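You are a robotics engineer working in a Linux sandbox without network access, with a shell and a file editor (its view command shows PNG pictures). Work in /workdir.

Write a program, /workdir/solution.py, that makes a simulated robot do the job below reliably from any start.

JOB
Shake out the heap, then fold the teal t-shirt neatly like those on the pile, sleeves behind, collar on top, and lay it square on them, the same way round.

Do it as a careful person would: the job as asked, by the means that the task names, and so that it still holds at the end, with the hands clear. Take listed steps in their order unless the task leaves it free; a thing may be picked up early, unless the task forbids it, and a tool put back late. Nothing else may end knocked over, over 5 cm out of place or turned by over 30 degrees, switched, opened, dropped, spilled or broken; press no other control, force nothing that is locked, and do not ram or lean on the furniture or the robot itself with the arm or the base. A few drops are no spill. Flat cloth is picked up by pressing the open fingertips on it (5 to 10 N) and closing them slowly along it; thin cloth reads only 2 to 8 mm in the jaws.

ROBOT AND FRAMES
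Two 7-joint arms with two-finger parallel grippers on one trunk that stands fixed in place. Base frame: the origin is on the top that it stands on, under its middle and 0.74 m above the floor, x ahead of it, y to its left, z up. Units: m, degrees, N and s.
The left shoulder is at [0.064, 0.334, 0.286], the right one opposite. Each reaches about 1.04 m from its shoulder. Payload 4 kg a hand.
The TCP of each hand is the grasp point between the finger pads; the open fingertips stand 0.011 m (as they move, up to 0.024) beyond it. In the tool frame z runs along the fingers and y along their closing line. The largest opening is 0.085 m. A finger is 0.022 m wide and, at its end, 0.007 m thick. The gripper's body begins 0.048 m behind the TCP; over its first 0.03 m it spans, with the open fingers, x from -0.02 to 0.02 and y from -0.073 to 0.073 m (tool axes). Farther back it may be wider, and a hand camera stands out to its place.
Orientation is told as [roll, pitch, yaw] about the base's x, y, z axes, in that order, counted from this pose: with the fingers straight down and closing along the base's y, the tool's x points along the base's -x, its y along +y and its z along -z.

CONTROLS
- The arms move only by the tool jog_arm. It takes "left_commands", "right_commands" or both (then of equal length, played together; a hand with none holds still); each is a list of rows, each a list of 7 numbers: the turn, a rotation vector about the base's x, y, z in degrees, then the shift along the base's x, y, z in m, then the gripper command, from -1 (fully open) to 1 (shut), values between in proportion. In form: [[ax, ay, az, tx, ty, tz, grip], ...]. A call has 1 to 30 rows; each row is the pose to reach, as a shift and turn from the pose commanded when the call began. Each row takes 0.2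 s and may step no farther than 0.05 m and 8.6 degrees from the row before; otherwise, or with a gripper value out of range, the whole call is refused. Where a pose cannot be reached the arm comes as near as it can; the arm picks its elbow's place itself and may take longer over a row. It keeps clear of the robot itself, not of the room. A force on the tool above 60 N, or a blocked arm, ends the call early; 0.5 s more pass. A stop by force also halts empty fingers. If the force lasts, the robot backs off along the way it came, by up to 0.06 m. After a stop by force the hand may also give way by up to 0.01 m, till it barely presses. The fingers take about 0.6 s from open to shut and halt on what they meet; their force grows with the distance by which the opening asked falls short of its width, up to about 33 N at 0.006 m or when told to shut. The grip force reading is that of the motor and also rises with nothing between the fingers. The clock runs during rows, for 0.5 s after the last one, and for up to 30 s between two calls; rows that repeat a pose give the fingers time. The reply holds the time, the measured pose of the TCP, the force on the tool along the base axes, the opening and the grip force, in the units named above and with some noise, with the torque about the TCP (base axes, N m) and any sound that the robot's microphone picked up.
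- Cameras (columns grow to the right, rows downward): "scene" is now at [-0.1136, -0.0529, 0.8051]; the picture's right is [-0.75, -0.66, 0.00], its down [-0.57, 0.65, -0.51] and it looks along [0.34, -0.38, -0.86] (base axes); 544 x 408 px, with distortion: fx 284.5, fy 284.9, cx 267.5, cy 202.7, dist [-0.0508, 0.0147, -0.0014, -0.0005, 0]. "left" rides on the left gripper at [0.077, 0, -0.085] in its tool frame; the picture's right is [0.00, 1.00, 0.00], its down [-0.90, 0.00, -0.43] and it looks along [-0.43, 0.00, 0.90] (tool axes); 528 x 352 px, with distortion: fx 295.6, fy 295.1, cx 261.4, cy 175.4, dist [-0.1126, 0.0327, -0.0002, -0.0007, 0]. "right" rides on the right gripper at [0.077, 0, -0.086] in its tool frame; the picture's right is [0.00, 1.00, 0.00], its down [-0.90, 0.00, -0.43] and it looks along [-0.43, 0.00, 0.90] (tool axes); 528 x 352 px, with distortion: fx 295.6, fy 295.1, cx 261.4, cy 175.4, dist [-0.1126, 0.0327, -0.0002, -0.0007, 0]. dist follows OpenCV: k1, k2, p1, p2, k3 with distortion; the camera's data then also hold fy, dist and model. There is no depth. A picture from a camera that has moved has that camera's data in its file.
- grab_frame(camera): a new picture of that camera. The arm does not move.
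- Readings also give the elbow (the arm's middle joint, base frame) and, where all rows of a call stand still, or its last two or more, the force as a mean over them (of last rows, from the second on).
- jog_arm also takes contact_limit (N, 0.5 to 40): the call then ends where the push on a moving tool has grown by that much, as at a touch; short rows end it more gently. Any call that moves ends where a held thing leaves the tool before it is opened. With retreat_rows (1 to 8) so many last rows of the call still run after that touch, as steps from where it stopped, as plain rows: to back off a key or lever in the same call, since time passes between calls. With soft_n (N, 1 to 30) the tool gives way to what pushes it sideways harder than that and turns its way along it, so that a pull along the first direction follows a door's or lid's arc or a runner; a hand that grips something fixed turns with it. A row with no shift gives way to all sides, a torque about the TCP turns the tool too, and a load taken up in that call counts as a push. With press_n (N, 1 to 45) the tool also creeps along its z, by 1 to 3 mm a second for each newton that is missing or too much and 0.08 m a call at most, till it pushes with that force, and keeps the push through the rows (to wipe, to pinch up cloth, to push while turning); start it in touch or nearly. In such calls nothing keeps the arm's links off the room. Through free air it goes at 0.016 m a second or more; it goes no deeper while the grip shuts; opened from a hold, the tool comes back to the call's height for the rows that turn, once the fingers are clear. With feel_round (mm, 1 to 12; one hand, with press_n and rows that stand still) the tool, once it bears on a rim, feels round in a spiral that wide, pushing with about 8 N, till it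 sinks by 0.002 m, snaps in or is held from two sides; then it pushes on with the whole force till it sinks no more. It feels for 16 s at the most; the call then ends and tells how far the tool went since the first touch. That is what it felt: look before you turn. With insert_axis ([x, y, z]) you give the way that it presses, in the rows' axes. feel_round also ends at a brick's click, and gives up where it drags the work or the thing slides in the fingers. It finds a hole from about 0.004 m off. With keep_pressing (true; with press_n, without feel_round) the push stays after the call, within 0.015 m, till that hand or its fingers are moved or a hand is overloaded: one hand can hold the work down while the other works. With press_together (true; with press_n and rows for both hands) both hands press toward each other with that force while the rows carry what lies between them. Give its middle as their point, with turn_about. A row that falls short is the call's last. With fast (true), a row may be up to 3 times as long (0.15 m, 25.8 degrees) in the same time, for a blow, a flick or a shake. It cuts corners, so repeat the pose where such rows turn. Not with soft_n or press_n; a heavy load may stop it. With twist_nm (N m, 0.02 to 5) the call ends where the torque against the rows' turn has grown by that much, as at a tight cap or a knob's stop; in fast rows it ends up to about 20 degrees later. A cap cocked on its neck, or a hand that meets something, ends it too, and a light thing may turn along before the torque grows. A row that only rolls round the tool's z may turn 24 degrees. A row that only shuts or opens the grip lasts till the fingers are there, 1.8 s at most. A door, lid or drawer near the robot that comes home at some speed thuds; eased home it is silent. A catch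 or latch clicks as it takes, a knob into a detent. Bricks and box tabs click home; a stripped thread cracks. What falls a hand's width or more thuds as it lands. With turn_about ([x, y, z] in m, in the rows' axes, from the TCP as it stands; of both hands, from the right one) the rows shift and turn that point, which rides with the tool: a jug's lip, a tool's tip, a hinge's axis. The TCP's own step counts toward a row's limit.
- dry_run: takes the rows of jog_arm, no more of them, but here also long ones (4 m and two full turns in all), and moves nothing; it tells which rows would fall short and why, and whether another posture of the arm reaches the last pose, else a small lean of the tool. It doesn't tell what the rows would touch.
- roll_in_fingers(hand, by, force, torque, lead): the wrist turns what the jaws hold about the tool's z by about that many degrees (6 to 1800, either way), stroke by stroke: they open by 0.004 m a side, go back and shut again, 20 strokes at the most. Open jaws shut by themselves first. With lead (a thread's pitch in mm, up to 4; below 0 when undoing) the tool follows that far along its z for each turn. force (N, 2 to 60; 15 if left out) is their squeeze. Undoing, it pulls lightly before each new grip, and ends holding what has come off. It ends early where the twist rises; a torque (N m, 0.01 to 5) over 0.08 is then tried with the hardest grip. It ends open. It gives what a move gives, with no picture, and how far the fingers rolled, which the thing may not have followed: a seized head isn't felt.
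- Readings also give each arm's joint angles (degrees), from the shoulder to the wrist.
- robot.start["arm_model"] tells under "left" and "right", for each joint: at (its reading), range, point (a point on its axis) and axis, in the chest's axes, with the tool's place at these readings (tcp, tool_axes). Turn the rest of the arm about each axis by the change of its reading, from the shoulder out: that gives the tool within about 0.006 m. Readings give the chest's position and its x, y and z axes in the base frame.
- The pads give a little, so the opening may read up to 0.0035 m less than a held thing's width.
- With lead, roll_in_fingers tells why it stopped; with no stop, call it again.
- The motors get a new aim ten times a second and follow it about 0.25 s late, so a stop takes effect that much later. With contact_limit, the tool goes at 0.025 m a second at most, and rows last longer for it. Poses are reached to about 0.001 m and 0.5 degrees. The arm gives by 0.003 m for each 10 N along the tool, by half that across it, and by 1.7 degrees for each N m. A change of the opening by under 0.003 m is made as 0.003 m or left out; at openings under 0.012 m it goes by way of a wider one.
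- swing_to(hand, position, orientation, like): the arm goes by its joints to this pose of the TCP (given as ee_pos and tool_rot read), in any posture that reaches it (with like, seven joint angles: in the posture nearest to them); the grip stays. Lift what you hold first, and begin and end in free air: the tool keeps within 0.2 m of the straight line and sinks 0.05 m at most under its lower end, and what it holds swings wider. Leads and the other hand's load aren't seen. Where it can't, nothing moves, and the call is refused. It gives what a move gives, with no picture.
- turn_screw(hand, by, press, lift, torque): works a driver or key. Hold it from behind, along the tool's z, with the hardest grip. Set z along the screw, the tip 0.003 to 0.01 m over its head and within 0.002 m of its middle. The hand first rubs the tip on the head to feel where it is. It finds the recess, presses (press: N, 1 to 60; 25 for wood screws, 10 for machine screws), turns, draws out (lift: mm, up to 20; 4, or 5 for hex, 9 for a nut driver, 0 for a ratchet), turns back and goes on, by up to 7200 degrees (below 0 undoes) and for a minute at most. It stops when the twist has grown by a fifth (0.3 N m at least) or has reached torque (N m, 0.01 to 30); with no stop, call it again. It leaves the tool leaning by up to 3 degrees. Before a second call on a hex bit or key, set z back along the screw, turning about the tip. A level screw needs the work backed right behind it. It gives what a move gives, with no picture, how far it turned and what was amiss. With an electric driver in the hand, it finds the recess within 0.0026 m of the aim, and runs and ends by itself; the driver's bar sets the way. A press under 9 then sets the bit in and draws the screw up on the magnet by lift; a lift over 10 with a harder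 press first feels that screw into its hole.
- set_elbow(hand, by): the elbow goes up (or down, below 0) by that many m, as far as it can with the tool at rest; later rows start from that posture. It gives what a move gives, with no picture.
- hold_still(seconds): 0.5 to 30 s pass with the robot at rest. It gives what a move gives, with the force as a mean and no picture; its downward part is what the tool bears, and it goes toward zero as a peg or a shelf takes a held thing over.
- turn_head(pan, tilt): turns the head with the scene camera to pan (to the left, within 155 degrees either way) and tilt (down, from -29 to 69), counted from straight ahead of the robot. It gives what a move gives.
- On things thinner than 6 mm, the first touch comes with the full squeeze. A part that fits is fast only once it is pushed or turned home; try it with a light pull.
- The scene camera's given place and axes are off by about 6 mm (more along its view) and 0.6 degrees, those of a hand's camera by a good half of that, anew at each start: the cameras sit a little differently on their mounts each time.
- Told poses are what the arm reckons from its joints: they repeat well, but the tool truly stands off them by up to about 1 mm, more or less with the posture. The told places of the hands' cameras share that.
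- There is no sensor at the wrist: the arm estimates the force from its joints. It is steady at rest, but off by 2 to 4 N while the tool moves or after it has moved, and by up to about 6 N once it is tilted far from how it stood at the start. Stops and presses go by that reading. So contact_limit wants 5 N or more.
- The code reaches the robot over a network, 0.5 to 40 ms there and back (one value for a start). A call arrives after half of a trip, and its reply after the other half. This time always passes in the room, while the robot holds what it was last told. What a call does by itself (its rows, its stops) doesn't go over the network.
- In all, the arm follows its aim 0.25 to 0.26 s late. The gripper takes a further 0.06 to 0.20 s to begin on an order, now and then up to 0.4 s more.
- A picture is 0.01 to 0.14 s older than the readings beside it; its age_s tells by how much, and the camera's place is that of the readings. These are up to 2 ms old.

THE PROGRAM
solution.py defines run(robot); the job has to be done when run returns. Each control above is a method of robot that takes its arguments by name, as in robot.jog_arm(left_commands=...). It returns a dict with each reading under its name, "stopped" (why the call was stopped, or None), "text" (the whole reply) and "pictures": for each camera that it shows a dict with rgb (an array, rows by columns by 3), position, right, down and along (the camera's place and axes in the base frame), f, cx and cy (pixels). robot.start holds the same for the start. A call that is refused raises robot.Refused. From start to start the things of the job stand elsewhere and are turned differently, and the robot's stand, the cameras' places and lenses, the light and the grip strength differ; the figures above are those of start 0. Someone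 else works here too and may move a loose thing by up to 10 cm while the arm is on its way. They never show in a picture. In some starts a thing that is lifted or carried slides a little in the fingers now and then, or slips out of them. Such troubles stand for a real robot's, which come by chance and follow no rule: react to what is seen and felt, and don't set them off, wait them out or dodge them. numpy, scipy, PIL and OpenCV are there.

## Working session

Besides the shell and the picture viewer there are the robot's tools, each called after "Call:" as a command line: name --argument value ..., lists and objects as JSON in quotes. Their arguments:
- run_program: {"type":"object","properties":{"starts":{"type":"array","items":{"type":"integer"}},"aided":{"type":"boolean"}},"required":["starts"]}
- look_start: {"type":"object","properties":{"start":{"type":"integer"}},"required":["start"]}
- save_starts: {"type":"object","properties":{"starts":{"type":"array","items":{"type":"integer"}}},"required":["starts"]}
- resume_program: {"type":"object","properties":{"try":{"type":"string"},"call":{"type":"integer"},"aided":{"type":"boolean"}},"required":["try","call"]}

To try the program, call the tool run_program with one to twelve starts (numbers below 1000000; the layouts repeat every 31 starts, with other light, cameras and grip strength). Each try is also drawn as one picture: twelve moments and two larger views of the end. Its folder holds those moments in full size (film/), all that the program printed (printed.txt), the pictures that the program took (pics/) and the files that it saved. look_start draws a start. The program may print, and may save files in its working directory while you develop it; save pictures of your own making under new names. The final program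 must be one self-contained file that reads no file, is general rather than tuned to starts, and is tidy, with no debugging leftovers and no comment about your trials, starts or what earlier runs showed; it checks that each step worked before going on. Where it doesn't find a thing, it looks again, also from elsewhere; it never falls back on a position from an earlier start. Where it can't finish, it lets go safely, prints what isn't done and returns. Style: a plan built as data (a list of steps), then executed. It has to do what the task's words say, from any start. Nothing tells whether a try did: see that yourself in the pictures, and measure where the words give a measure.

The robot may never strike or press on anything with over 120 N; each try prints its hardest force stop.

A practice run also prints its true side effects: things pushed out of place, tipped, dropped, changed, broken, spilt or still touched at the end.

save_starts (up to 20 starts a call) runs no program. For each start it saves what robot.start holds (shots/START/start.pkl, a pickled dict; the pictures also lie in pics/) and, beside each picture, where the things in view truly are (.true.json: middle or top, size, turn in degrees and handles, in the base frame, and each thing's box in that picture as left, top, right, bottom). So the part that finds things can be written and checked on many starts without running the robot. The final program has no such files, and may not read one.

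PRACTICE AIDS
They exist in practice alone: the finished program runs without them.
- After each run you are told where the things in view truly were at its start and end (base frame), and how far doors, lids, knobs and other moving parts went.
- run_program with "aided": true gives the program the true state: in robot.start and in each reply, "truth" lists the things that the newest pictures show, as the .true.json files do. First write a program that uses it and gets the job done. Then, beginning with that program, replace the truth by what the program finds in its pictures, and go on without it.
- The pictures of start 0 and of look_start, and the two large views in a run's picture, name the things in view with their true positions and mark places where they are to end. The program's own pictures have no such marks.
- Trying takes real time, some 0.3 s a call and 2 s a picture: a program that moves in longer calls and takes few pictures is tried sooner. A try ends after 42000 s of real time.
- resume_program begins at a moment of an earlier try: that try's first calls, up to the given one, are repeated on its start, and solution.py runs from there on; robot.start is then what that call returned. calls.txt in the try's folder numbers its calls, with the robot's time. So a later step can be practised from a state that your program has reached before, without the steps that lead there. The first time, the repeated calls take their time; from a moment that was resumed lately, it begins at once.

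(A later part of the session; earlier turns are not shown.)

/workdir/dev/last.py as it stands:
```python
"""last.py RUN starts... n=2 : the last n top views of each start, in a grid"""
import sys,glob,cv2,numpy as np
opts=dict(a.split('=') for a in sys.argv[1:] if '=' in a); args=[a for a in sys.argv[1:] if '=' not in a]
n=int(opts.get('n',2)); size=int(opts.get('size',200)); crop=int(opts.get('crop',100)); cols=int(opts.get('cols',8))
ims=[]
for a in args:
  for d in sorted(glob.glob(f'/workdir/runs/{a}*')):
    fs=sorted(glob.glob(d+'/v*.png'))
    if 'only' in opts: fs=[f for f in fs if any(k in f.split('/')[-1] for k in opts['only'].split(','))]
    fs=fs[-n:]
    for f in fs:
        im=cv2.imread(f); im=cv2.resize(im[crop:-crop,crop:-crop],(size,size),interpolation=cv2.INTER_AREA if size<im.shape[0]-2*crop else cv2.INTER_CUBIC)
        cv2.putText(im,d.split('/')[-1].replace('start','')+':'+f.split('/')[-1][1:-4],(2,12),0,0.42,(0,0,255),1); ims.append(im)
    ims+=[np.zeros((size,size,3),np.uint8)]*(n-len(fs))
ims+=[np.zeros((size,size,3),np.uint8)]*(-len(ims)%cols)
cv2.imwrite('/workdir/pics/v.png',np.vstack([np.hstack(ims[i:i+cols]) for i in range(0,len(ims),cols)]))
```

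```bash
cd /workdir/dev; grep -E "RESULT|TROUBLE|front near" ../runs/038_*/log.txt | cut -c9-150; python3 last.py 038 n=1 only=check size=340 crop=115 cols=4
```

```text
038_start684/log.txt: 164.0   461    front near True [0.434, -0.072, 0.352, 41.459, 0.415]
038_start684/log.txt: 373.2  1995    RESULT (0.017, 0.022, -0.01, -6.0, 0.115)
038_start686/log.txt: 165.7   725    front near True [0.379, -0.024, 0.354, 51.428, 0.423]
038_start686/log.txt: 366.5  2110    RESULT (0.007, 0.012, 0.0, 3.0, 0.139)
038_start689/log.txt: 154.6   677    front near True [0.38, 0.077, 0.351, 55.423, 0.419]
038_start689/log.txt: 375.2  2064    RESULT (0.015, 0.001, 0.006, 6.0, 0.125)
038_start691/log.txt: 152.8   739    front near True [0.376, 0.132, 0.352, -36.099, 0.432]
038_start691/log.txt: 371.8  2076    RESULT (0.014, 0.008, 0.012, 2.0, 0.111)
038_start692/log.txt: 144.2   643    front near True [0.393, 0.128, 0.351, -29.531, 0.431]
038_start692/log.txt: 348.3  1889    RESULT (0.012, -0.002, 0.004, 3.0, 0.121)
038_start693/log.txt: 178.6   770    front near True [0.355, -0.052, 0.355, 44.985, 0.413]
038_start693/log.txt: 376.9  2142    RESULT (0.008, 0.01, 0.02, 6.0, 0.161)
038_start693/log.txt: 387.9  2148 TROUBLE its collar isn't in the middle -> top l w0.0852 g0 z0.270 F[-0.4, 0.3, 1.4] r w0.0852 g0 z0.248 F[-1
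038_start693/log.txt: 439.1  2319    RESULT (0.01, -0.002, 0.002, 0.0, 0.133)
038_start694/log.txt: 145.7   631    front near True [0.45, 0.151, 0.35, -28.255, 0.432]
038_start694/log.txt: 389.7  1954    RESULT (0.01, 0.01, -0.002, 1.0, 0.109)
038_start696/log.txt: 177.0   652    front near True [0.448, 0.07, 0.352, -32.066, 0.439]
038_start696/log.txt: 384.2  1903    RESULT (0.006, 0.015, 0.006, 2.0, 0.127)
038_start697/log.txt: 152.7   623    front near False [0.49, -0.117, 0.348, 36.407, 0.433]
038_start697/log.txt: 374.8  1888    RESULT (0.018, 0.008, 0.0, 1.0, 0.121)
038_start702/log.txt: 152.1   746    front near True [0.389, 0.138, 0.354, -30.961, 0.421]
038_start702/log.txt: 372.3  2088    RESULT (0.008, 0.017, -0.01, 0.0, 0.19)
038_start704/log.txt: 153.2   747    front near True [0.489, 0.153, 0.351, -33.116, 0.436]
038_start704/log.txt: 352.5  2094    RESULT (0.009, 0.01, -0.0, 2.0, 0.11)
038_start712/log.txt: 158.6   639    front near False [0.407, -0.003, 0.35, -35.133, 0.478]
038_start712/log.txt: 360.8  1836    RESULT (0.009, 0.012, 0.01, -2.0, 0.123)
```

View /workdir/pics/v.png

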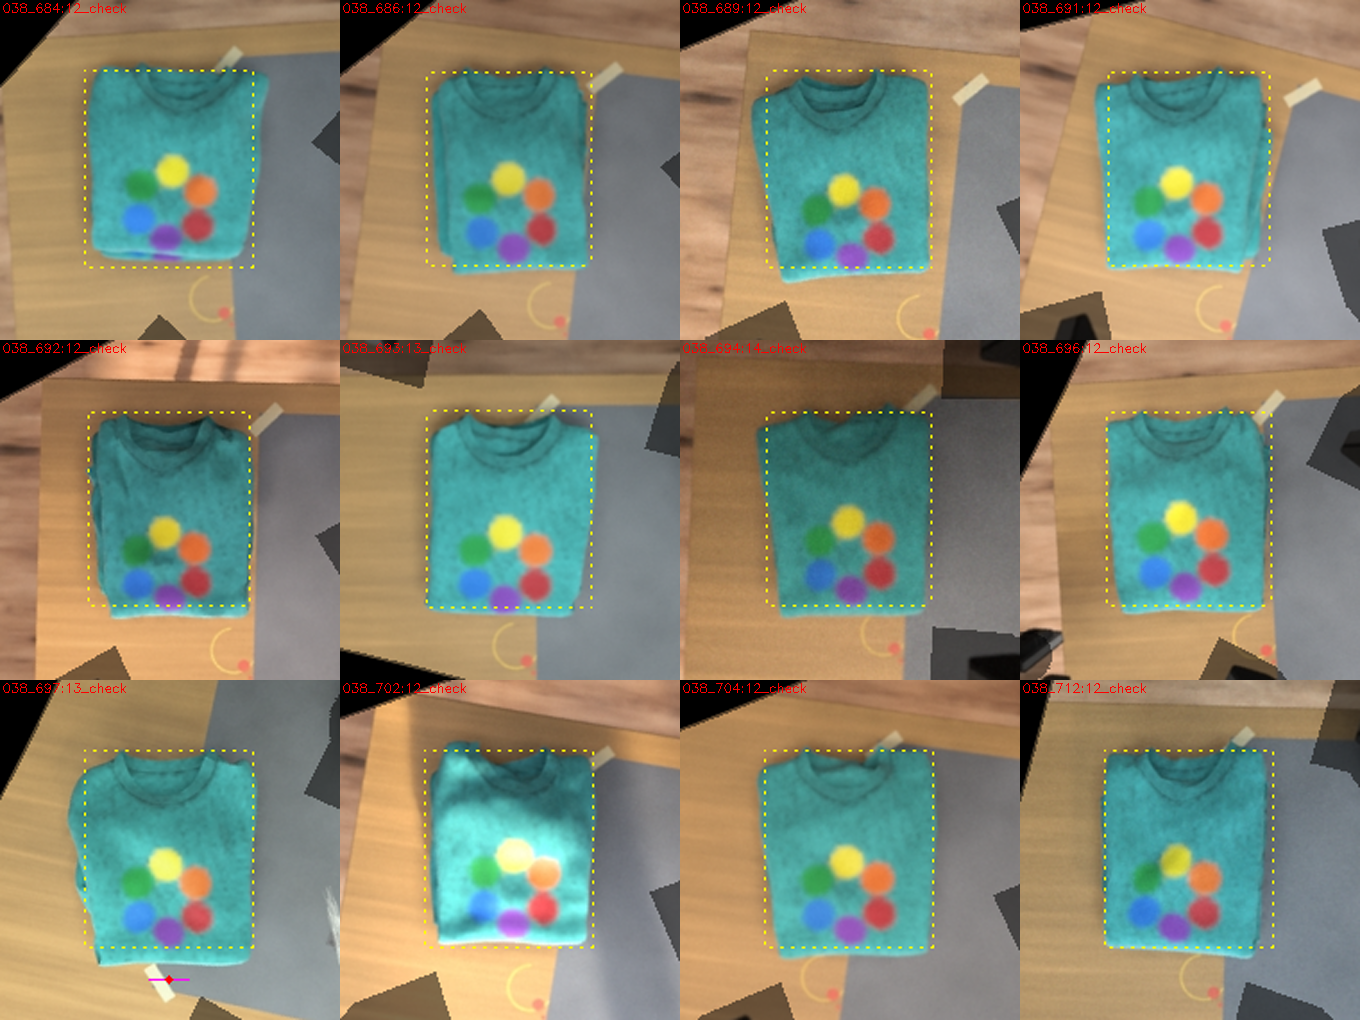

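```bash
cd /workdir; python3 - <<'E'
import cv2,glob,numpy as np
ims=[]
for d in sorted(glob.glob('runs/038_*')):
    f=sorted(glob.glob(d+'/close*.png'))[-1]; im=cv2.imread(f)[:300,64:464].copy(); cv2.putText(im,d[-3:],(3,14),0,0.5,(0,0,255),1); ims.append(im)
cv2.imwrite('pics/v.png',np.vstack([np.hstack(ims[i:i+4]) for i in range(0,12,4)]))
E
cd src; PYTHONPATH=.:../dev:$PYTHONPATH python3 ../dev/ends.py '038_*' | cut -c1-170
```

```text
B 038_684 L 2 pile 220 187 strip 407 w 4.1 3.3 len 234 pr 135 | s -102 115 pr 124 sh  88 -110 fold  84  -87 aside -10 turn -6
B 038_686 L 4 pile 218 182 strip 401 w 3.2 3.2 len 235 pr 133 | s -116 110 pr 128 sh  86  -84 fold  78  -88 aside   0 turn  3
F 038_689 L 7 pile 218 182 strip 440 w 2.7 3.9 len 234 pr 133 | s -124 107 pr 125 sh 106  -86 fold  84  -88 aside   6 turn  6
F 038_691 L 9 pile 215 180 strip 433 w 3.5 3.1 len 232 pr 138 | s -112 110 pr 120 sh 104  -90 fold  92  -80 aside  12 turn  2
F 038_692 L10 pile 216 180 strip 441 w 2.3 3.9 len 234 pr 135 | s -120 102 pr 118 sh  88  -92 fold  78  -88 aside   4 turn  3
B 038_693 L11 pile 220 185 strip 413 w 3.6 2.7 len 234 pr 141 | s -118 110 pr 128 sh  94  -86 fold  96  -80 aside  20 turn  6
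F 038_694 L12 pile 216 182 strip 437 w 2.4 4.8 len 234 pr 139 | s -118 113 pr 128 sh 100  -90 fold  78  -84 aside  -2 turn  1
D 038_696 L14 pile 217 184 strip 438 w 4.2 4.2 len 237 pr 147 | s -114 109 pr 129 sh  90  -90 fold  82  -82 aside   6 turn  2
F 038_697 L15 pile 221 187 strip 446 w 2.8 3.8 len 242 pr 147 | s -129 109 pr 137 sh 110  -98 fold  87  -92 aside   0 turn  1
F 038_702 L20 pile 219 187 strip 446 w 2.8 3.6 len 227 pr 135 | s -104 118 pr 121 sh  86  -96 fold  82  -88 aside -10 turn  0
F 038_704 L22 pile 222 187 strip 436 w 3.2 4.0 len 240 pr 146 | s -120 112 pr 130 sh 100  -98 fold  84  -91 aside  -0 turn  2
K 038_712 L30 pile 221 186 strip 443 w 3.6 3.6 len 240 pr 144 | s -120 115 pr 132 sh  96  -88 fold  94  -80 aside  10 turn -2
B~ 3 [ 220.  185.  407.    4.    3.  234.  135. -116.  110.  128.   88.  -86.   84.  -87.    0.    3.] 
B~ sd [ 1.  2.  5.  0.  0.  0.  3.  7.  2.  2.  3. 12.  7.  3. 12.  5.]
F~ 7 [ 218.  182.  440.    3.    4.  234.  138. -120.  110.  125.  100.  -92.   84.  -88.    0.    2.] 
F~ sd [2. 3. 5. 0. 0. 5. 5. 8. 5. 6. 8. 4. 5. 4. 6. 2.]
D~ 1 [ 217.  184.  438.    4.    4.  237.  147. -114.  109.  129.   90.  -90.   82.  -82.    6.    2.] 
D~ sd [0. 0. 0. 0. 0. 0. 0. 0. 0. 0. 0. 0. 0. 0. 0. 0.]
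K~ 1 [ 221.  186.  443.    4.    4.  240.  144. -120.  115.  132.   96.  -88.   94.  -80.   10.   -2.] 
K~ sd [0. 0. 0. 0. 0. 0. 0. 0. 0. 0. 0. 0. 0. 0. 0. 0.]
```

View /workdir/pics/v.png

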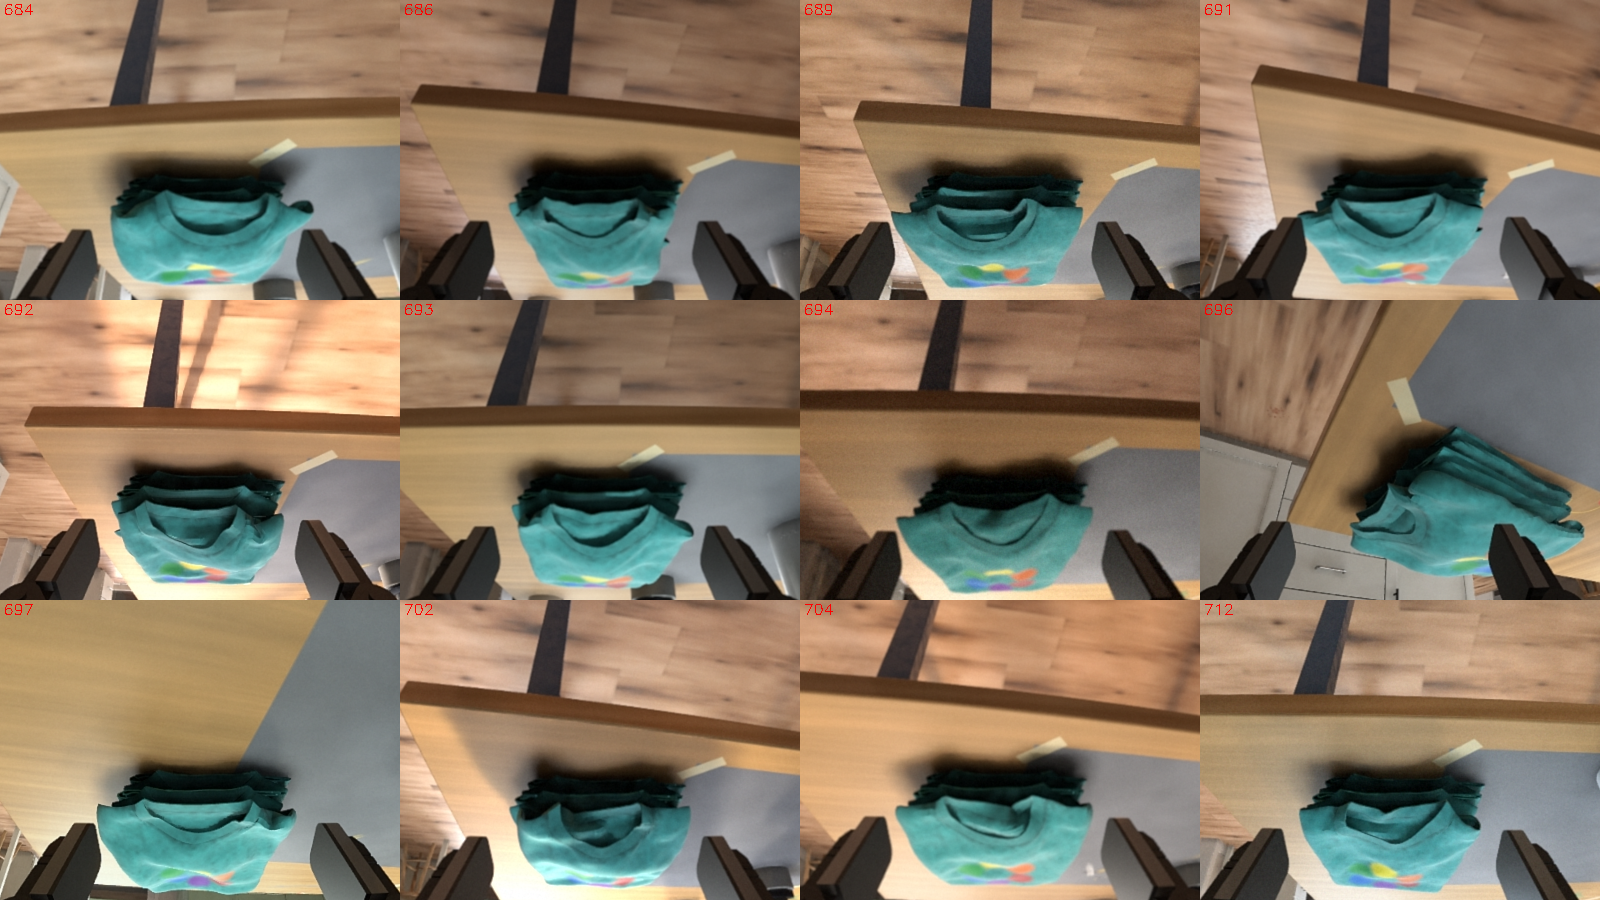

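```bash
cd /workdir/src; cp -r /workdir/src /workdir/old/ctx21; cat a_head.py b_arm.py; sed -n '/def feel_height/,$p' c_robot.py; cat build.sh
```

```text
"""Shake out a t-shirt, fold it like those on the pile and lay it on them.

Lengths are in metres and angles in degrees, in the robot's base frame.
"""
import itertools
from contextlib import suppress
from dataclasses import dataclass, field, replace
from functools import cached_property
from math import ceil

import cv2
import numpy as np
from scipy import ndimage
from scipy.spatial.transform import Rotation

HANDS = ('left', 'right')
UP = np.array([0.0, 0.0, 1.0])


class Trouble(Exception):
    """A step didn't work; `then` names the step to go on with."""

    def __init__(self, why, then=None):
        super().__init__(why)
        self.then = then


class Missed(Trouble):
    """A pinch caught nothing; the cloth still lies much as it did."""


# ---------------------------------------------------------------- geometry

def norm(v):
    return np.linalg.norm(v, axis=-1)


def unit(v):
    return v / np.maximum(norm(v), 1e-9)[..., None]


def heading(angle):
    return np.stack([np.cos(np.radians(angle)), np.sin(np.radians(angle))], -1)


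def bearing(v):
    return np.degrees(np.arctan2(v[..., 1], v[..., 0]))


def wrap(angle):
    return (angle + 180) % 360 - 180


def lifted(xy, z):
    """Points of the table plane, given a height."""
    xy = np.asarray(xy, float)
    return np.concatenate([xy, np.broadcast_to(z, xy.shape[:-1])[..., None]], -1)


def ring(middle, radius):
    return middle + radius * heading(np.arange(0, 360, 30))


@dataclass
class Frame:
    """Axes on the table: s runs along the angle, t to the left of it."""
    origin: np.ndarray
    angle: float

    def at(self, s, t=0.0):
        s, t = np.asarray(s)[..., None], np.asarray(t)[..., None]
        return self.origin + s * heading(self.angle) + t * heading(self.angle + 90)

    def of(self, xy):
        d = xy - self.origin
        return (d * heading(self.angle)).sum(-1), (d * heading(self.angle + 90)).sum(-1)


@dataclass
class Box(Frame):
    """A rectangle about its origin, with the height of its top."""
    length: float
    width: float
    top: float = 0.0

    def outside(self, xy):
        """How far points lie outside the edges; below 0 inside."""
        s, t = self.of(xy)
        return np.maximum(np.abs(s) - self.length / 2, np.abs(t) - self.width / 2)

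    def within(self, xy, margin):
        """The nearest point that lies so far inside the edges."""
        most = np.array([self.length, self.width]) / 2 - margin
        return self.at(*np.clip(self.of(xy), -most, most))


# ---------------------------------------------------------------- arm model
# A pose is [x, y, z, yaw, lean x, lean y]: the TCP of the upright hand, the side that its
# camera is on (the fingers close across it) and the angle by which it leans on its fingertips.

SHOULDER = {'left': np.array([0.06, 0.33, 0.286]), 'right': np.array([0.06, -0.33, 0.286])}
UPPER_ARM, FOREARM, HAND_LENGTH = 0.421, 0.314, 0.3095
FINGERTIPS = 0.018                          # where they hold cloth, beyond the TCP
HAND_CAMERA = np.array([0.077, 0.0, -0.085])
HAND_CAMERA_AXES = np.array([[0, 1, 0], [-0.9, 0, -0.43], [-0.43, 0, 0.9]]).T
HAND_BALLS = np.array([                     # x, y, z in the tool frame, and radius
    [0, 0.018, 0, 0.014], [0, -0.018, 0, 0.014], [0, 0.036, -0.058, 0.026],
    [0, -0.036, -0.058, 0.026], [0.083, 0, -0.097, 0.032], [0, 0, -0.11, 0.045],
    [0, 0, -0.175, 0.047], [0, 0, -0.24, 0.047], [0, 0, -0.31, 0.052]])
ALONG_FOREARM, ALONG_UPPER_ARM = np.arange(1, 5)[:, None] / 4, np.arange(1, 6)[:, None] / 5
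ARM_RADII = np.r_[HAND_BALLS[:, 3], np.full(9, 0.053)]
WARY_RADII = np.r_[HAND_BALLS[:, 3], np.full(9, 0.068)]     # the elbows may drift
POSTS = np.array([[0, 0, 0.057], [0.06, 0.33, 0.048], [0.06, -0.33, 0.048]])    # x, y, radius
BODY_BALLS = np.array(
    [[0, 0, z, 0.058] for z in (0.02, 0.07, 0.12)]
    + [[-0.27 * (z - 0.14), 0, z, 0.04] for z in np.arange(0.19, 0.85, 0.08)]
    + [[x, y, z, 0.061] for x, y, _ in POSTS[1:] for z in (0.03, 0.09, 0.15, 0.21)])
BALKED = {hand: [] for hand in HANDS}       # the balls of each arm at poses that it didn't reach

LEANS = {
    'fixed': np.zeros((1, 2)),
    'pinch': np.arange(-30, 31, 6)[:, None] * np.array([1.0, 0.0]),     # both tips stay level
    'free': np.vstack([np.zeros((1, 2))] + [
        size * heading(np.arange(count) * 360 / count)
        for size, count in ((11, 8), (22, 8), (35, 12), (50, 12))])}
TOO_HARD = 20.0


@dataclass
class Key:
    """A waypoint of one hand; `freedom` and `slack` tell how its lean and yaw may vary."""
    point: np.ndarray
    yaw: float
    gap: float = 0.0
    lean: np.ndarray = field(default_factory=lambda: np.zeros(2))
    freedom: str = 'free'
    slack: float = 0.0
    step: float = 0.045
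    slide: np.ndarray = field(default_factory=lambda: np.zeros(2))     # while the fingers shut
    stiff: float = 0.0      # how far beyond the fingertips the held cloth follows their lean
    sense: float = 1.0      # -1 once that cloth is turned over, which mirrors a pinch that is askew


def tool_axes(pose):
    """The tool's axes, as the columns of a matrix."""
    c, s = np.moveaxis(heading(pose[..., 3]), -1, 0)
    o = np.zeros_like(c)
    upright = np.stack([c, s, o, s, -c, o, o, o, o - 1], -1).reshape(c.shape + (3, 3))
    tilt = np.radians(np.stack([-pose[..., 5], pose[..., 4], o], -1)).reshape(-1, 3)
    return Rotation.from_rotvec(tilt).as_matrix().reshape(upright.shape) @ upright


def tcp_shift(axes):
    """How far the TCP moves as the hand leans over."""
    return -FINGERTIPS * (axes[..., 2] + UP)


def tcp_of(pose):
    return pose[..., :3] + tcp_shift(tool_axes(pose))


def ramp(value, easy, limit):
    """A cost that starts at `easy`, is 1 at `limit` and rises steeply beyond it."""
    v = np.maximum((value - easy) / (limit - easy), 0)
    return np.minimum(v, 1) ** 2 + 3 * TOO_HARD * np.maximum(v - 1, 0)


def gap_between(balls, radii, others, other_radii):
    """The least distance between two sets of balls."""
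    square = ((balls ** 2).sum(-1)[..., None] + (others ** 2).sum(-1)[..., None, :]
              - 2 * balls @ np.swapaxes(others, -1, -2))
    return (np.sqrt(np.maximum(square, 0)) - radii[:, None] - other_radii).min((-1, -2))


class Arm:
    """One arm, elbow up, at an array of poses."""

    def __init__(self, hand, pose):
        axes, shoulder = tool_axes(pose), SHOULDER[hand]
        tcp = pose[..., :3] + tcp_shift(axes)
        wrist = tcp - HAND_LENGTH * axes[..., 2]
        self.span = norm(wrist - shoulder)
        self.radius = norm((wrist - shoulder)[..., :2])
        out = unit(wrist - shoulder)
        d = np.clip(self.span, 0.12, UPPER_ARM + FOREARM - 1e-3)[..., None]
        foot = (UPPER_ARM ** 2 - FOREARM ** 2 + d * d) / (2 * d)
        rise = np.sqrt(np.maximum(UPPER_ARM ** 2 - foot ** 2, 0))
        self.elbow = shoulder + foot * out + rise * unit(UP - out * out[..., 2:])
        along = (unit(wrist - self.elbow) * axes[..., 2]).sum(-1)
        self.bend = np.degrees(np.arccos(np.clip(along, -1, 1)))
        side = np.cross(UP, out)
        self.twist = np.degrees(np.arctan2((side * axes[..., 0]).sum(-1),
                                           -(side * axes[..., 1]).sum(-1)))
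        self.hand, self.shoulder, self.wrist, self.fingers = hand, shoulder, wrist, axes[..., 2]
        self.lean = norm(pose[..., 4:6])
        wrist, elbow = wrist[..., None, :], self.elbow[..., None, :]
        self.balls = np.concatenate([
            tcp[..., None, :] + HAND_BALLS[:, :3] @ np.swapaxes(axes, -1, -2),
            wrist + ALONG_FOREARM * (elbow - wrist),
            elbow + ALONG_UPPER_ARM * (shoulder - elbow)], -2)

    def joints(self):
        """The joint angles, from the shoulder to the wrist, but for a lean to the side."""
        mirror, way = np.sign(self.shoulder[1]), bearing(self.wrist - self.shoulder)
        links = np.array([self.elbow - self.shoulder, self.wrist - self.elbow, self.fingers])
        tilts = np.degrees(np.arctan2(links[:, :2] @ heading(way), links[:, 2]))
        shoulder, elbow, wrist = wrap(np.diff(tilts, prepend=0))
        return [-mirror * way, shoulder, 0, elbow, 0, wrist, -mirror * self.twist]

    def strain(self, pile=None):
        """The cost of nearing a joint's end, the robot's body, the table or the pile."""
        body = gap_between(self.balls[..., :-4, :], ARM_RADII[:-4],
                           BODY_BALLS[:, :3], BODY_BALLS[:, 3])
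        own = norm(self.balls[..., :7, :] - self.shoulder) - ARM_RADII[:7] - 0.07
        low, radii = self.balls[..., 2:6, :], ARM_RADII[2:6]
        ground = low[..., 2] - radii
        if pile is not None:
            ground = np.minimum(ground, np.maximum(ground - pile.top,
                                                   pile.outside(low[..., :2]) - radii))
        return (ramp(self.span, 0.30, 0.262) + ramp(self.span, 0.66, 0.715)
                + ramp(self.bend, 100, 113) + ramp(self.radius, 0.25, 0.15)
                + ramp(np.abs(self.twist) + 0.4 * np.minimum(self.lean, 35), 122, 165)
                + ramp(body, 0.04, 0.012) + ramp(own.min(-1), 0.08, 0.03)
                + ramp(ground.min(-1), 0.025, 0.006)
                + TOO_HARD * sum(norm(self.balls - balls).max(-1) < 0.05 for balls in BALKED[self.hand]))

    def crowding(self, balls):
        """The cost of nearing the other arm."""
        return ramp(gap_between(self.balls, WARY_RADII, balls, WARY_RADII), 0.055, 0.018)


class Choices:
    """The poses that one hand may take at each of its keys."""

    def __init__(self, hand, keys, turn, skew, pile):
        count = len(LEANS['free'])
        self.poses = np.zeros((len(keys), count, 6))
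        extras = np.zeros((len(keys), count))
        moves = unit(np.diff([key.point[:2] for key in keys[:1] + keys], axis=0))
        for poses, extra, key, move in zip(self.poses, extras, keys, moves):
            leans = np.resize(LEANS[key.freedom], (count, 2))
            yaw = key.yaw + skew * key.slack
            poses[:, :4] = *key.point, yaw + turn
            poses[:, 4:] = Frame(key.lean, yaw).at(*leans.T)
            poses[:, :2] += key.stiff * np.sin(np.radians(poses[:, 4:] - key.lean))
            extra[:] = ((norm(leans) / (20 if key.freedom == 'pinch' else 50)) ** 2
                        + (skew * key.slack / 50) ** 2)
            if key.gap and key.freedom == 'free':       # fingers that point ahead would hook the cloth
                extra += 2 * ramp(-poses[:, 4:] @ move, 5, 28)
        self.arm = Arm(hand, self.poses)
        self.cost = self.arm.strain(pile) + extras + ramp(norm(self.poses[..., 4:]), 55, 72)
        before, after = self.poses[:-1, :, None], self.poses[1:, None, :]
        free = np.array([key.freedom != 'pinch' for key in keys[1:]])[:, None, None]
        room = 15 + 170 * free * norm(after[..., :3] - before[..., :3])
        wanted = np.diff([key.lean for key in keys], axis=0)[:, None, None]
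        jump = np.abs(self.arm.twist[1:, None, :] - self.arm.twist[:-1, :, None]) > 110
        sway = (norm(after[..., 4:] - before[..., 4:] - wanted) / room) ** 2
        self.change = sway + sway ** 2 / 2 + 5 * TOO_HARD * jump

    def best(self, other=None):
        """The cheapest chain of poses: its cost, the poses and the arm's balls."""
        cost = self.cost if other is None else self.cost + self.arm.crowding(other[:, None])
        total, back = cost[0], []
        for change, here in zip(self.change, cost[1:]):
            back.append((total[:, None] + change).argmin(0))
            total = (total[:, None] + change).min(0) + here
        chain = [total.argmin()]
        for step in reversed(back):
            chain.insert(0, step[chain[0]])
        index = np.arange(len(chain)), chain
        return total.min(), self.poses[index], self.arm.balls[index]


@dataclass
class Route:
    """Keys of one or both hands, played together, and the poses chosen for them."""
    keys: dict
    poses: dict
    cost: float


def solve(keys, pile=None, turns=(0, 180)):
    """Choose each hand's camera side and leans so that the arms stay at ease and apart."""
    def cheapest_first(picks):
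        return sorted(picks, key=lambda pick: sum(chain[0] for _, chain in pick))

    options = []
    for hand in keys:
        skews = (-1, -0.5, 0, 0.5, 1) if any(key.slack for key in keys[hand]) else (0,)
        sides = [[Choices(hand, keys[hand], turn, skew, pile) for skew in skews] for turn in turns]
        options.append([[(choice, choice.best()) for choice in side] for side in sides])
    best = Route(keys, {}, np.inf)
    for pick in cheapest_first(pick for sides in itertools.product(*options)
                               for pick in cheapest_first(itertools.product(*sides))[:7]):
        choices, alone = zip(*pick)
        least = sum(chain[0] for chain in alone)
        for first in range(len(pick)):      # the hand that gives way first
            if least + 3 * first >= best.cost:
                break
            chains = list(alone)
            if len(pick) == 2:
                for i in (first, 1 - first, first, 1 - first):
                    chains[i] = choices[i].best(chains[1 - i][2])
            cost = sum(chain[0] for chain in chains)
            if len(pick) == 2 and cost < best.cost:     # they mustn't meet between two keys either
                one, other = (Arm(hand, (chain[1][1:] + chain[1][:-1]) / 2) for hand, chain in zip(keys, chains))
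                cost += np.maximum(one.crowding(other.balls) - TOO_HARD / 2, 0).sum()
            if cost < best.cost:
                best = Route(keys, {hand: chain[1] for hand, chain in zip(keys, chains)}, cost)
    return best


def solve_either(tracks, pile=None):
    """Solve one or two tracks of keys, giving each to the hand that suits it best."""
    route = min((solve(dict(zip(hands, tracks)), pile)
                 for hands in itertools.permutations(HANDS, len(tracks))), key=lambda r: r.cost)
    if route.cost > 0.8 * TOO_HARD:         # then the fingers may close somewhat askew
        route = solve({hand: [replace(key, slack=30 * key.sense) for key in track]
                       for hand, track in route.keys.items()}, pile)
    return route
    def feel_height(self, xy):
        """The height of what lies at a place, by a light touch of the shut fingers."""
        heights = (HOVER + 0.02, HOVER - 0.04, SHUT_TIPS + 0.005, HOVER + 0.02)
        route = min((solve_either([[Key(lifted(xy, z), yaw, freedom='pinch') for z in heights]])
                     for yaw in (0, 45, 90, 135)), key=lambda option: option.cost)
        hand, = route.keys
        self.approach(route)
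        self.work_fingers([hand], [0.0])
        self.follow(route, 1, 2)
        height = np.inf
        for _ in range(4):              # a stop counts once it comes twice at the same height
            before, touched = height, self.play(self.rows(route, 2, 3), contact_limit=TOUCH)
            height = self.pose(hand)[2] - SHUT_TIPS
            if not touched or before - height < 0.006:
                break
        self.follow(route, 3)
        return min(before, height + 0.002) if touched else 0.0

    def picture(self, camera):
        """A picture at rest; a hand's fingers are first opened to its sides."""
        if camera in HANDS:
            self.work_fingers([camera], [FULL_GAP])
        data = self.call('grab_frame', camera=camera)['pictures'][camera]
        balls = np.vstack([Arm(hand, self.pose(hand)).balls for hand in HANDS] + [BODY_BALLS[:, :3]])
        return Picture(data, balls, np.r_[ARM_RADII, ARM_RADII, BODY_BALLS[:, 3]], camera in HANDS,
                       self.camera_error.get(camera, (0.0, 0.0)))

    def calibrate(self, hand, xy):
        """Find a hand camera's error from two looks at a place, with the hand turned round."""
        poses, cost = view_poses(hand, ring(xy, 0.12), heights=(0.5,))
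        eyes = tcp_of(poses) + tool_axes(poses) @ HAND_CAMERA
        pairs = (cost[:, None] + cost + 8 * heading(poses[:, None, 3] - poses[:, 3])[..., 0]
                 + 1e4 * norm(eyes[:, None] - eyes))
        idle, views = other_hand(hand), []
        for i in np.unravel_index(pairs.argmin(), pairs.shape):
            if not self.travel({hand: poses[i], idle: self.rests(idle)[3]}):
                return
            views.append(TopView(self.picture(hand), Frame(xy, 0.0), half=0.24, cell=0.001))
        shift, likeness = views[1].shift_from(views[0])
        if likeness > 0.4:
            turned = (views[1].picture.axes - views[0].picture.axes)[:, :2]
            self.camera_error[hand] = np.linalg.lstsq(turned, lifted(shift, 0.0), rcond=None)[0]

    def stand_over(self, points, shun=None):
        """Bring the hand camera with the best view of some points above them; tells whose."""
        options = []
        for hand in HANDS:
            poses, cost = view_poses(hand, points)
            now = self.pose(hand)
            cost = cost + norm(poses[:, :3] - now[:3]) + 6 * (hand == shun)
            cost += np.abs(Arm(hand, poses).twist - Arm(hand, now).twist) / 300
            idle, unlike = other_hand(hand), np.abs(wrap(poses[:, 3] - poses[cost.argmin(), 3])) > 50
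            for i in (cost.argmin(), np.where(unlike, cost, np.inf).argmin()):
                eye = tcp_of(poses[i]) + tool_axes(poses[i]) @ HAND_CAMERA
                hidden = shaded(eye, lifted(points, 0.0), Arm(idle, self.rests(idle)).balls, ARM_RADII + 0.03)
                rest, more = self.rest_beside(idle, Arm(hand, poses[i, None]).balls, 30 * hidden.mean(-1))
                options.append((cost[i] + more, hand, {hand: poses[i], idle: rest}))
        for _, hand, goals in sorted(options, key=lambda option: option[0]):
            if self.travel(goals):
                return hand
        raise Trouble("neither hand gets over the cloth to look at it")

#!/bin/bash
# build.sh            -> clean solution.py ; build.sh dev [variant.py] -> with logging
cd /workdir/src
cat a_head.py b_arm.py c_robot.py d_vision.py e_routes.py f_steps.py g_plan.py > /tmp/sol.py
if [ "$1" = dev ]; then
python3 - "$2" <<'P'
import sys
ids=open('/workdir/dev/piles.py').read().split('\n')[0][4:]
open('/tmp/sol.py','a').write(open('z_dev.py').read().replace('@IDS@',ids)+(open(sys.argv[1]).read() if sys.argv[1] else ''))
P
fi
cp /tmp/sol.py ../solution.py; python3 -m py_compile ../solution.py && wc -l ../solution.py; rm -rf ../__pycache__
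```

```bash
cd /workdir/src; ./build.sh; python3 -m pyflakes ../solution.py 2>&1 | head; awk 'length>120' ../solution.py | wc -l; grep -n -E "open\(|print\(|pickle|import " ../solution.py; ls ../runs/038_start697 | grep -v -E "^(state|v[0-9])"; python3 - <<'E'
import re,collections
s=open('/workdir/solution.py').read()
names=set(re.findall(r'def (\w+)',s))|set(re.findall(r'\b([A-Z][A-Z_]{2,})\b',s))
print([n for n in names if len(re.findall(r'\b%s\b'%n,s))<2])
E
```

```text
1917 ../solution.py
python3.13: No module named pyflakes
0
5:import itertools
6:from contextlib import suppress
7:from dataclasses import dataclass, field, replace
8:from functools import cached_property
9:from math import ceil
11:import cv2
12:import numpy as np
13:from scipy import ndimage
14:from scipy.spatial.transform import Rotation
696:    def lower_print(self):
1912:                print(f'Giving up, as {trouble}. Not done:', '; '.join(left))
calls.txt
close13.png
film
film.png
h05.pkl
log.txt
pics
printed.txt
solution.py
['MORPH_ELLIPSE', 'TM_CCORR_NORMED', 'INTER_NEAREST', 'RETR_EXTERNAL', 'CHAIN_APPROX_NONE', 'MORPH_CLOSE']
```

Call:
run_program --starts '[736,737,738,740,719,734,732,742,729,716,713,718]'

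```text
start 736: the program ran to its end; ended at 369 s after 133 calls; force stops 0; side effects: none; picture: runs/039_start736/film.png
truly, at the start (base frame, m): teal t-shirt middle [0.414, 0.092, 0.031], its own corners (two of the hem, then the upper outer ends) [[0.377, 0.161, 0.001], [0.414, 0.098, 0.002], [0.341, 0.005, 0.001], [0.462, 0.171, 0.001]], the middle of its top edge [0.425, 0.004, 0.005], 20% lying open; folded teal t-shirt middle [0.478, -0.233, 0.031], turned 174.0 degrees; folded teal t-shirt middle [0.464, -0.231, 0.01], turned 172.0 degrees
truly, at the end (base frame, m): teal t-shirt middle [0.477, -0.217, 0.055], its own corners (two of the hem, then the upper outer ends) [[0.516, -0.305, 0.045], [0.449, -0.274, 0.048], [0.466, -0.242, 0.051], [0.448, -0.293, 0.06]], the middle of its top edge [0.469, -0.329, 0.046], 29% lying open; folded teal t-shirt middle [0.478, -0.233, 0.031], turned 174.0 degrees; folded teal t-shirt middle [0.464, -0.231, 0.01], turned 172.0 degrees

start 737: the program ran to its end; ended at 388 s after 136 calls; force stops 0; side effects: none; picture: runs/039_start737/film.png
truly, at the start (base frame, m): teal t-shirt middle [0.56, 0.091, 0.031], its own corners (two of the hem, then the upper outer ends) [[0.58, 0.167, 0.001], [0.565, 0.096, 0.002], [0.448, 0.077, 0.001], [0.65, 0.117, 0.001]], the middle of its top edge [0.51, 0.019, 0.005], 20% lying open; folded teal t-shirt middle [0.483, -0.236, 0.031], turned -174.0 degrees; folded teal t-shirt middle [0.478, -0.238, 0.01], turned -176.0 degrees
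truly, at the end (base frame, m): teal t-shirt middle [0.477, -0.228, 0.057], its own corners (two of the hem, then the upper outer ends) [[0.523, -0.286, 0.057], [0.463, -0.274, 0.049], [0.465, -0.255, 0.05], [0.491, -0.266, 0.068]], the middle of its top edge [0.482, -0.328, 0.043], 28% lying open; folded teal t-shirt middle [0.483, -0.236, 0.031], turned -174.0 degrees; folded teal t-shirt middle [0.478, -0.238, 0.01], turned -176.0 degrees

start 738: the program ran to its end; ended at 392 s after 139 calls; force stops 0; side effects: none; picture: runs/039_start738/film.png
truly, at the start (base frame, m): teal t-shirt middle [0.407, 0.058, 0.031], its own corners (two of the hem, then the upper outer ends) [[0.415, 0.136, 0.001], [0.411, 0.063, 0.002], [0.298, 0.027, 0.001], [0.492, 0.097, 0.001]], the middle of its top edge [0.368, -0.02, 0.005], 21% lying open; folded teal t-shirt middle [0.485, -0.232, 0.031], turned -177.0 degrees; folded teal t-shirt middle [0.478, -0.232, 0.01], turned -180.0 degrees
truly, at the end (base frame, m): teal t-shirt middle [0.492, -0.216, 0.056], its own corners (two of the hem, then the upper outer ends) [[0.53, -0.278, 0.045], [0.445, -0.278, 0.046], [0.461, -0.236, 0.05], [0.473, -0.292, 0.055]], the middle of its top edge [0.501, -0.338, 0.043], 30% lying open; folded teal t-shirt middle [0.485, -0.232, 0.031], turned -177.0 degrees; folded teal t-shirt middle [0.477, -0.232, 0.01], turned -180.0 degrees

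start 740: the program ran to its end; ended at 401 s after 143 calls; force stops 0; side effects: none; picture: runs/039_start740/film.png
truly, at the start (base frame, m): teal t-shirt middle [0.618, 0.065, 0.031], its own corners (two of the hem, then the upper outer ends) [[0.608, 0.142, 0.001], [0.62, 0.07, 0.002], [0.519, 0.01, 0.001], [0.692, 0.122, 0.001]], the middle of its top edge [0.597, -0.021, 0.005], 20% lying open; folded teal t-shirt middle [0.538, -0.21, 0.031], turned -172.0 degrees; folded teal t-shirt middle [0.535, -0.212, 0.01], turned -175.0 degrees
truly, at the end (base frame, m): teal t-shirt middle [0.534, -0.187, 0.056], its own corners (two of the hem, then the upper outer ends) [[0.56, -0.259, 0.048], [0.526, -0.225, 0.052], [0.511, -0.224, 0.056], [0.492, -0.247, 0.059]], the middle of its top edge [0.551, -0.307, 0.043], 28% lying open; folded teal t-shirt middle [0.538, -0.21, 0.031], turned -172.0 degrees; folded teal t-shirt middle [0.535, -0.212, 0.01], turned -175.0 degrees

start 719: the program ran to its end; ended at 396 s after 141 calls; force stops 0; side effects: none; picture: runs/039_start719/film.png
truly, at the start (base frame, m): teal t-shirt middle [0.16, 0.148, 0.031], its own corners (two of the hem, then the upper outer ends) [[0.095, 0.19, 0.001], [0.158, 0.153, 0.002], [0.138, 0.037, 0.001], [0.164, 0.241, 0.001]], the middle of its top edge [0.213, 0.077, 0.005], 21% lying open; folded teal t-shirt middle [0.395, -0.071, 0.031], turned -136.0 degrees; folded teal t-shirt middle [0.388, -0.077, 0.01], turned -138.0 degrees
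truly, at the end (base frame, m): teal t-shirt middle [0.379, -0.059, 0.057], its own corners (two of the hem, then the upper outer ends) [[0.406, -0.074, 0.058], [0.406, -0.1, 0.049], [0.369, -0.115, 0.051], [0.416, -0.07, 0.052]], the middle of its top edge [0.468, -0.143, 0.047], 27% lying open

start 734: the program ran to its end; ended at 371 s after 138 calls; force stops 0; side effects: none; picture: runs/039_start734/film.png
truly, at the start (base frame, m): teal t-shirt middle [0.167, 0.1, 0.031], its own corners (two of the hem, then the upper outer ends) [[0.094, 0.129, 0.001], [0.163, 0.105, 0.002], [0.168, -0.013, 0.001], [0.152, 0.192, 0.001]], the middle of its top edge [0.232, 0.041, 0.005], 21% lying open; folded teal t-shirt middle [0.397, -0.119, 0.031], turned -124.0 degrees; folded teal t-shirt middle [0.397, -0.122, 0.01], turned -127.0 degrees
truly, at the end (base frame, m): teal t-shirt middle [0.383, -0.116, 0.059], its own corners (two of the hem, then the upper outer ends) [[0.436, -0.144, 0.046], [0.408, -0.175, 0.057], [0.38, -0.129, 0.052], [0.404, -0.13, 0.08]], the middle of its top edge [0.479, -0.156, 0.043], 26% lying open

start 732: the program ran to its end; ended at 379 s after 134 calls; force stops 0; side effects: none; picture: runs/039_start732/film.png
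truly, at the start (base frame, m): teal t-shirt middle [0.424, -0.28, 0.031], its own corners (two of the hem, then the upper outer ends) [[0.483, -0.229, 0.001], [0.429, -0.279, 0.002], [0.323, -0.228, 0.001], [0.512, -0.309, 0.001]], the middle of its top edge [0.341, -0.31, 0.005], 20% lying open; folded teal t-shirt middle [0.223, -0.47, 0.031], turned 131.0 degrees; folded teal t-shirt middle [0.216, -0.46, 0.01], turned 128.0 degrees
truly, at the end (base frame, m): teal t-shirt middle [0.238, -0.457, 0.06], its own corners (two of the hem, then the upper outer ends) [[0.204, -0.51, 0.044], [0.193, -0.447, 0.054], [0.211, -0.481, 0.043], [0.207, -0.509, 0.058]], the middle of its top edge [0.131, -0.511, 0.049], 26% lying open; folded teal t-shirt middle [0.223, -0.47, 0.031], turned 131.0 degrees; folded teal t-shirt middle [0.216, -0.46, 0.01], turned 128.0 degrees

start 742: the program ran to its end; ended at 404 s after 143 calls; force stops 0; side effects: none; picture: runs/039_start742/film.png
truly, at the start (base frame, m): teal t-shirt middle [0.423, -0.352, 0.031], its own corners (two of the hem, then the upper outer ends) [[0.486, -0.305, 0.001], [0.429, -0.351, 0.002], [0.327, -0.293, 0.001], [0.509, -0.387, 0.001]], the middle of its top edge [0.339, -0.376, 0.005], 21% lying open; folded teal t-shirt middle [0.217, -0.526, 0.031], turned 137.0 degrees; folded teal t-shirt middle [0.212, -0.52, 0.01], turned 134.0 degrees
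truly, at the end (base frame, m): teal t-shirt middle [0.234, -0.514, 0.058], its own corners (two of the hem, then the upper outer ends) [[0.207, -0.584, 0.052], [0.184, -0.552, 0.053], [0.245, -0.543, 0.051], [0.232, -0.544, 0.068]], the middle of its top edge [0.173, -0.591, 0.044], 25% lying open; folded teal t-shirt middle [0.226, -0.528, 0.031], turned 141.0 degrees; folded teal t-shirt middle [0.222, -0.527, 0.01], turned 140.0 degrees

start 729: the program ran to its end; ended at 599 s after 226 calls; force stops 0; side effects: none; picture: runs/039_start729/film.png
truly, at the start (base frame, m): teal t-shirt middle [0.142, 0.108, 0.031], its own corners (two of the hem, then the upper outer ends) [[0.086, 0.162, 0.001], [0.141, 0.114, 0.002], [0.099, 0.003, 0.001], [0.164, 0.198, 0.001]], the middle of its top edge [0.179, 0.028, 0.005], 20% lying open; folded teal t-shirt middle [0.372, -0.097, 0.031], turned -142.0 degrees; folded teal t-shirt middle [0.36, -0.106, 0.01], turned -145.0 degrees
truly, at the end (base frame, m): teal t-shirt middle [0.361, -0.083, 0.057], its own corners (two of the hem, then the upper outer ends) [[0.389, -0.097, 0.049], [0.39, -0.118, 0.048], [0.36, -0.122, 0.052], [0.425, -0.102, 0.043]], the middle of its top edge [0.446, -0.18, 0.035], 29% lying open

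start 716: the program ran to its end; ended at 369 s after 140 calls; force stops 0; side effects: none; picture: runs/039_start716/film.png
truly, at the start (base frame, m): teal t-shirt middle [0.18, 0.149, 0.031], its own corners (two of the hem, then the upper outer ends) [[0.12, 0.198, 0.001], [0.178, 0.155, 0.002], [0.147, 0.041, 0.001], [0.194, 0.241, 0.001]], the middle of its top edge [0.225, 0.073, 0.005], 20% lying open; folded teal t-shirt middle [0.32, -0.06, 0.031], turned -126.0 degrees; folded teal t-shirt middle [0.32, -0.063, 0.01], turned -129.0 degrees
truly, at the end (base frame, m): teal t-shirt middle [0.316, -0.05, 0.058], its own corners (two of the hem, then the upper outer ends) [[0.388, -0.085, 0.053], [0.352, -0.103, 0.048], [0.33, -0.054, 0.048], [0.31, -0.079, 0.068]], the middle of its top edge [0.404, -0.113, 0.044], 26% lying open

start 713: the program ran to its end; ended at 424 s after 147 calls; force stops 0; side effects: none; picture: runs/039_start713/film.png
truly, at the start (base frame, m): teal t-shirt middle [0.439, -0.367, 0.031], its own corners (two of the hem, then the upper outer ends) [[0.467, -0.294, 0.001], [0.444, -0.363, 0.002], [0.326, -0.368, 0.001], [0.531, -0.352, 0.001]], the middle of its top edge [0.38, -0.432, 0.005], 21% lying open; folded teal t-shirt middle [0.241, -0.564, 0.031], turned 128.0 degrees; folded teal t-shirt middle [0.233, -0.552, 0.01], turned 125.0 degrees
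truly, at the end (base frame, m): teal t-shirt middle [0.26, -0.548, 0.058], its own corners (two of the hem, then the upper outer ends) [[0.228, -0.613, 0.044], [0.199, -0.579, 0.047], [0.251, -0.603, 0.051], [0.224, -0.57, 0.063]], the middle of its top edge [0.168, -0.599, 0.045], 26% lying open; folded teal t-shirt middle [0.25, -0.568, 0.031], turned 131.0 degrees; folded teal t-shirt middle [0.243, -0.56, 0.01], turned 130.0 degrees

start 718: the program ran to its end; ended at 380 s after 140 calls; force stops 0; side effects: none; picture: runs/039_start718/film.png
truly, at the start (base frame, m): teal t-shirt middle [0.587, 0.054, 0.031], its own corners (two of the hem, then the upper outer ends) [[0.573, 0.131, 0.001], [0.589, 0.06, 0.002], [0.491, -0.006, 0.001], [0.657, 0.115, 0.001]], the middle of its top edge [0.571, -0.033, 0.005], 21% lying open; folded teal t-shirt middle [0.596, -0.239, 0.031], turned 180.0 degrees; folded teal t-shirt middle [0.587, -0.238, 0.01], turned 177.0 degrees
truly, at the end (base frame, m): teal t-shirt middle [0.605, -0.217, 0.054], its own corners (two of the hem, then the upper outer ends) [[0.643, -0.286, 0.048], [0.575, -0.276, 0.048], [0.606, -0.237, 0.047], [0.588, -0.278, 0.062]], the middle of its top edge [0.606, -0.333, 0.043], 28% lying open; folded teal t-shirt middle [0.596, -0.239, 0.031], turned 180.0 degrees; folded teal t-shirt middle [0.587, -0.238, 0.01], turned 177.0 degrees
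```

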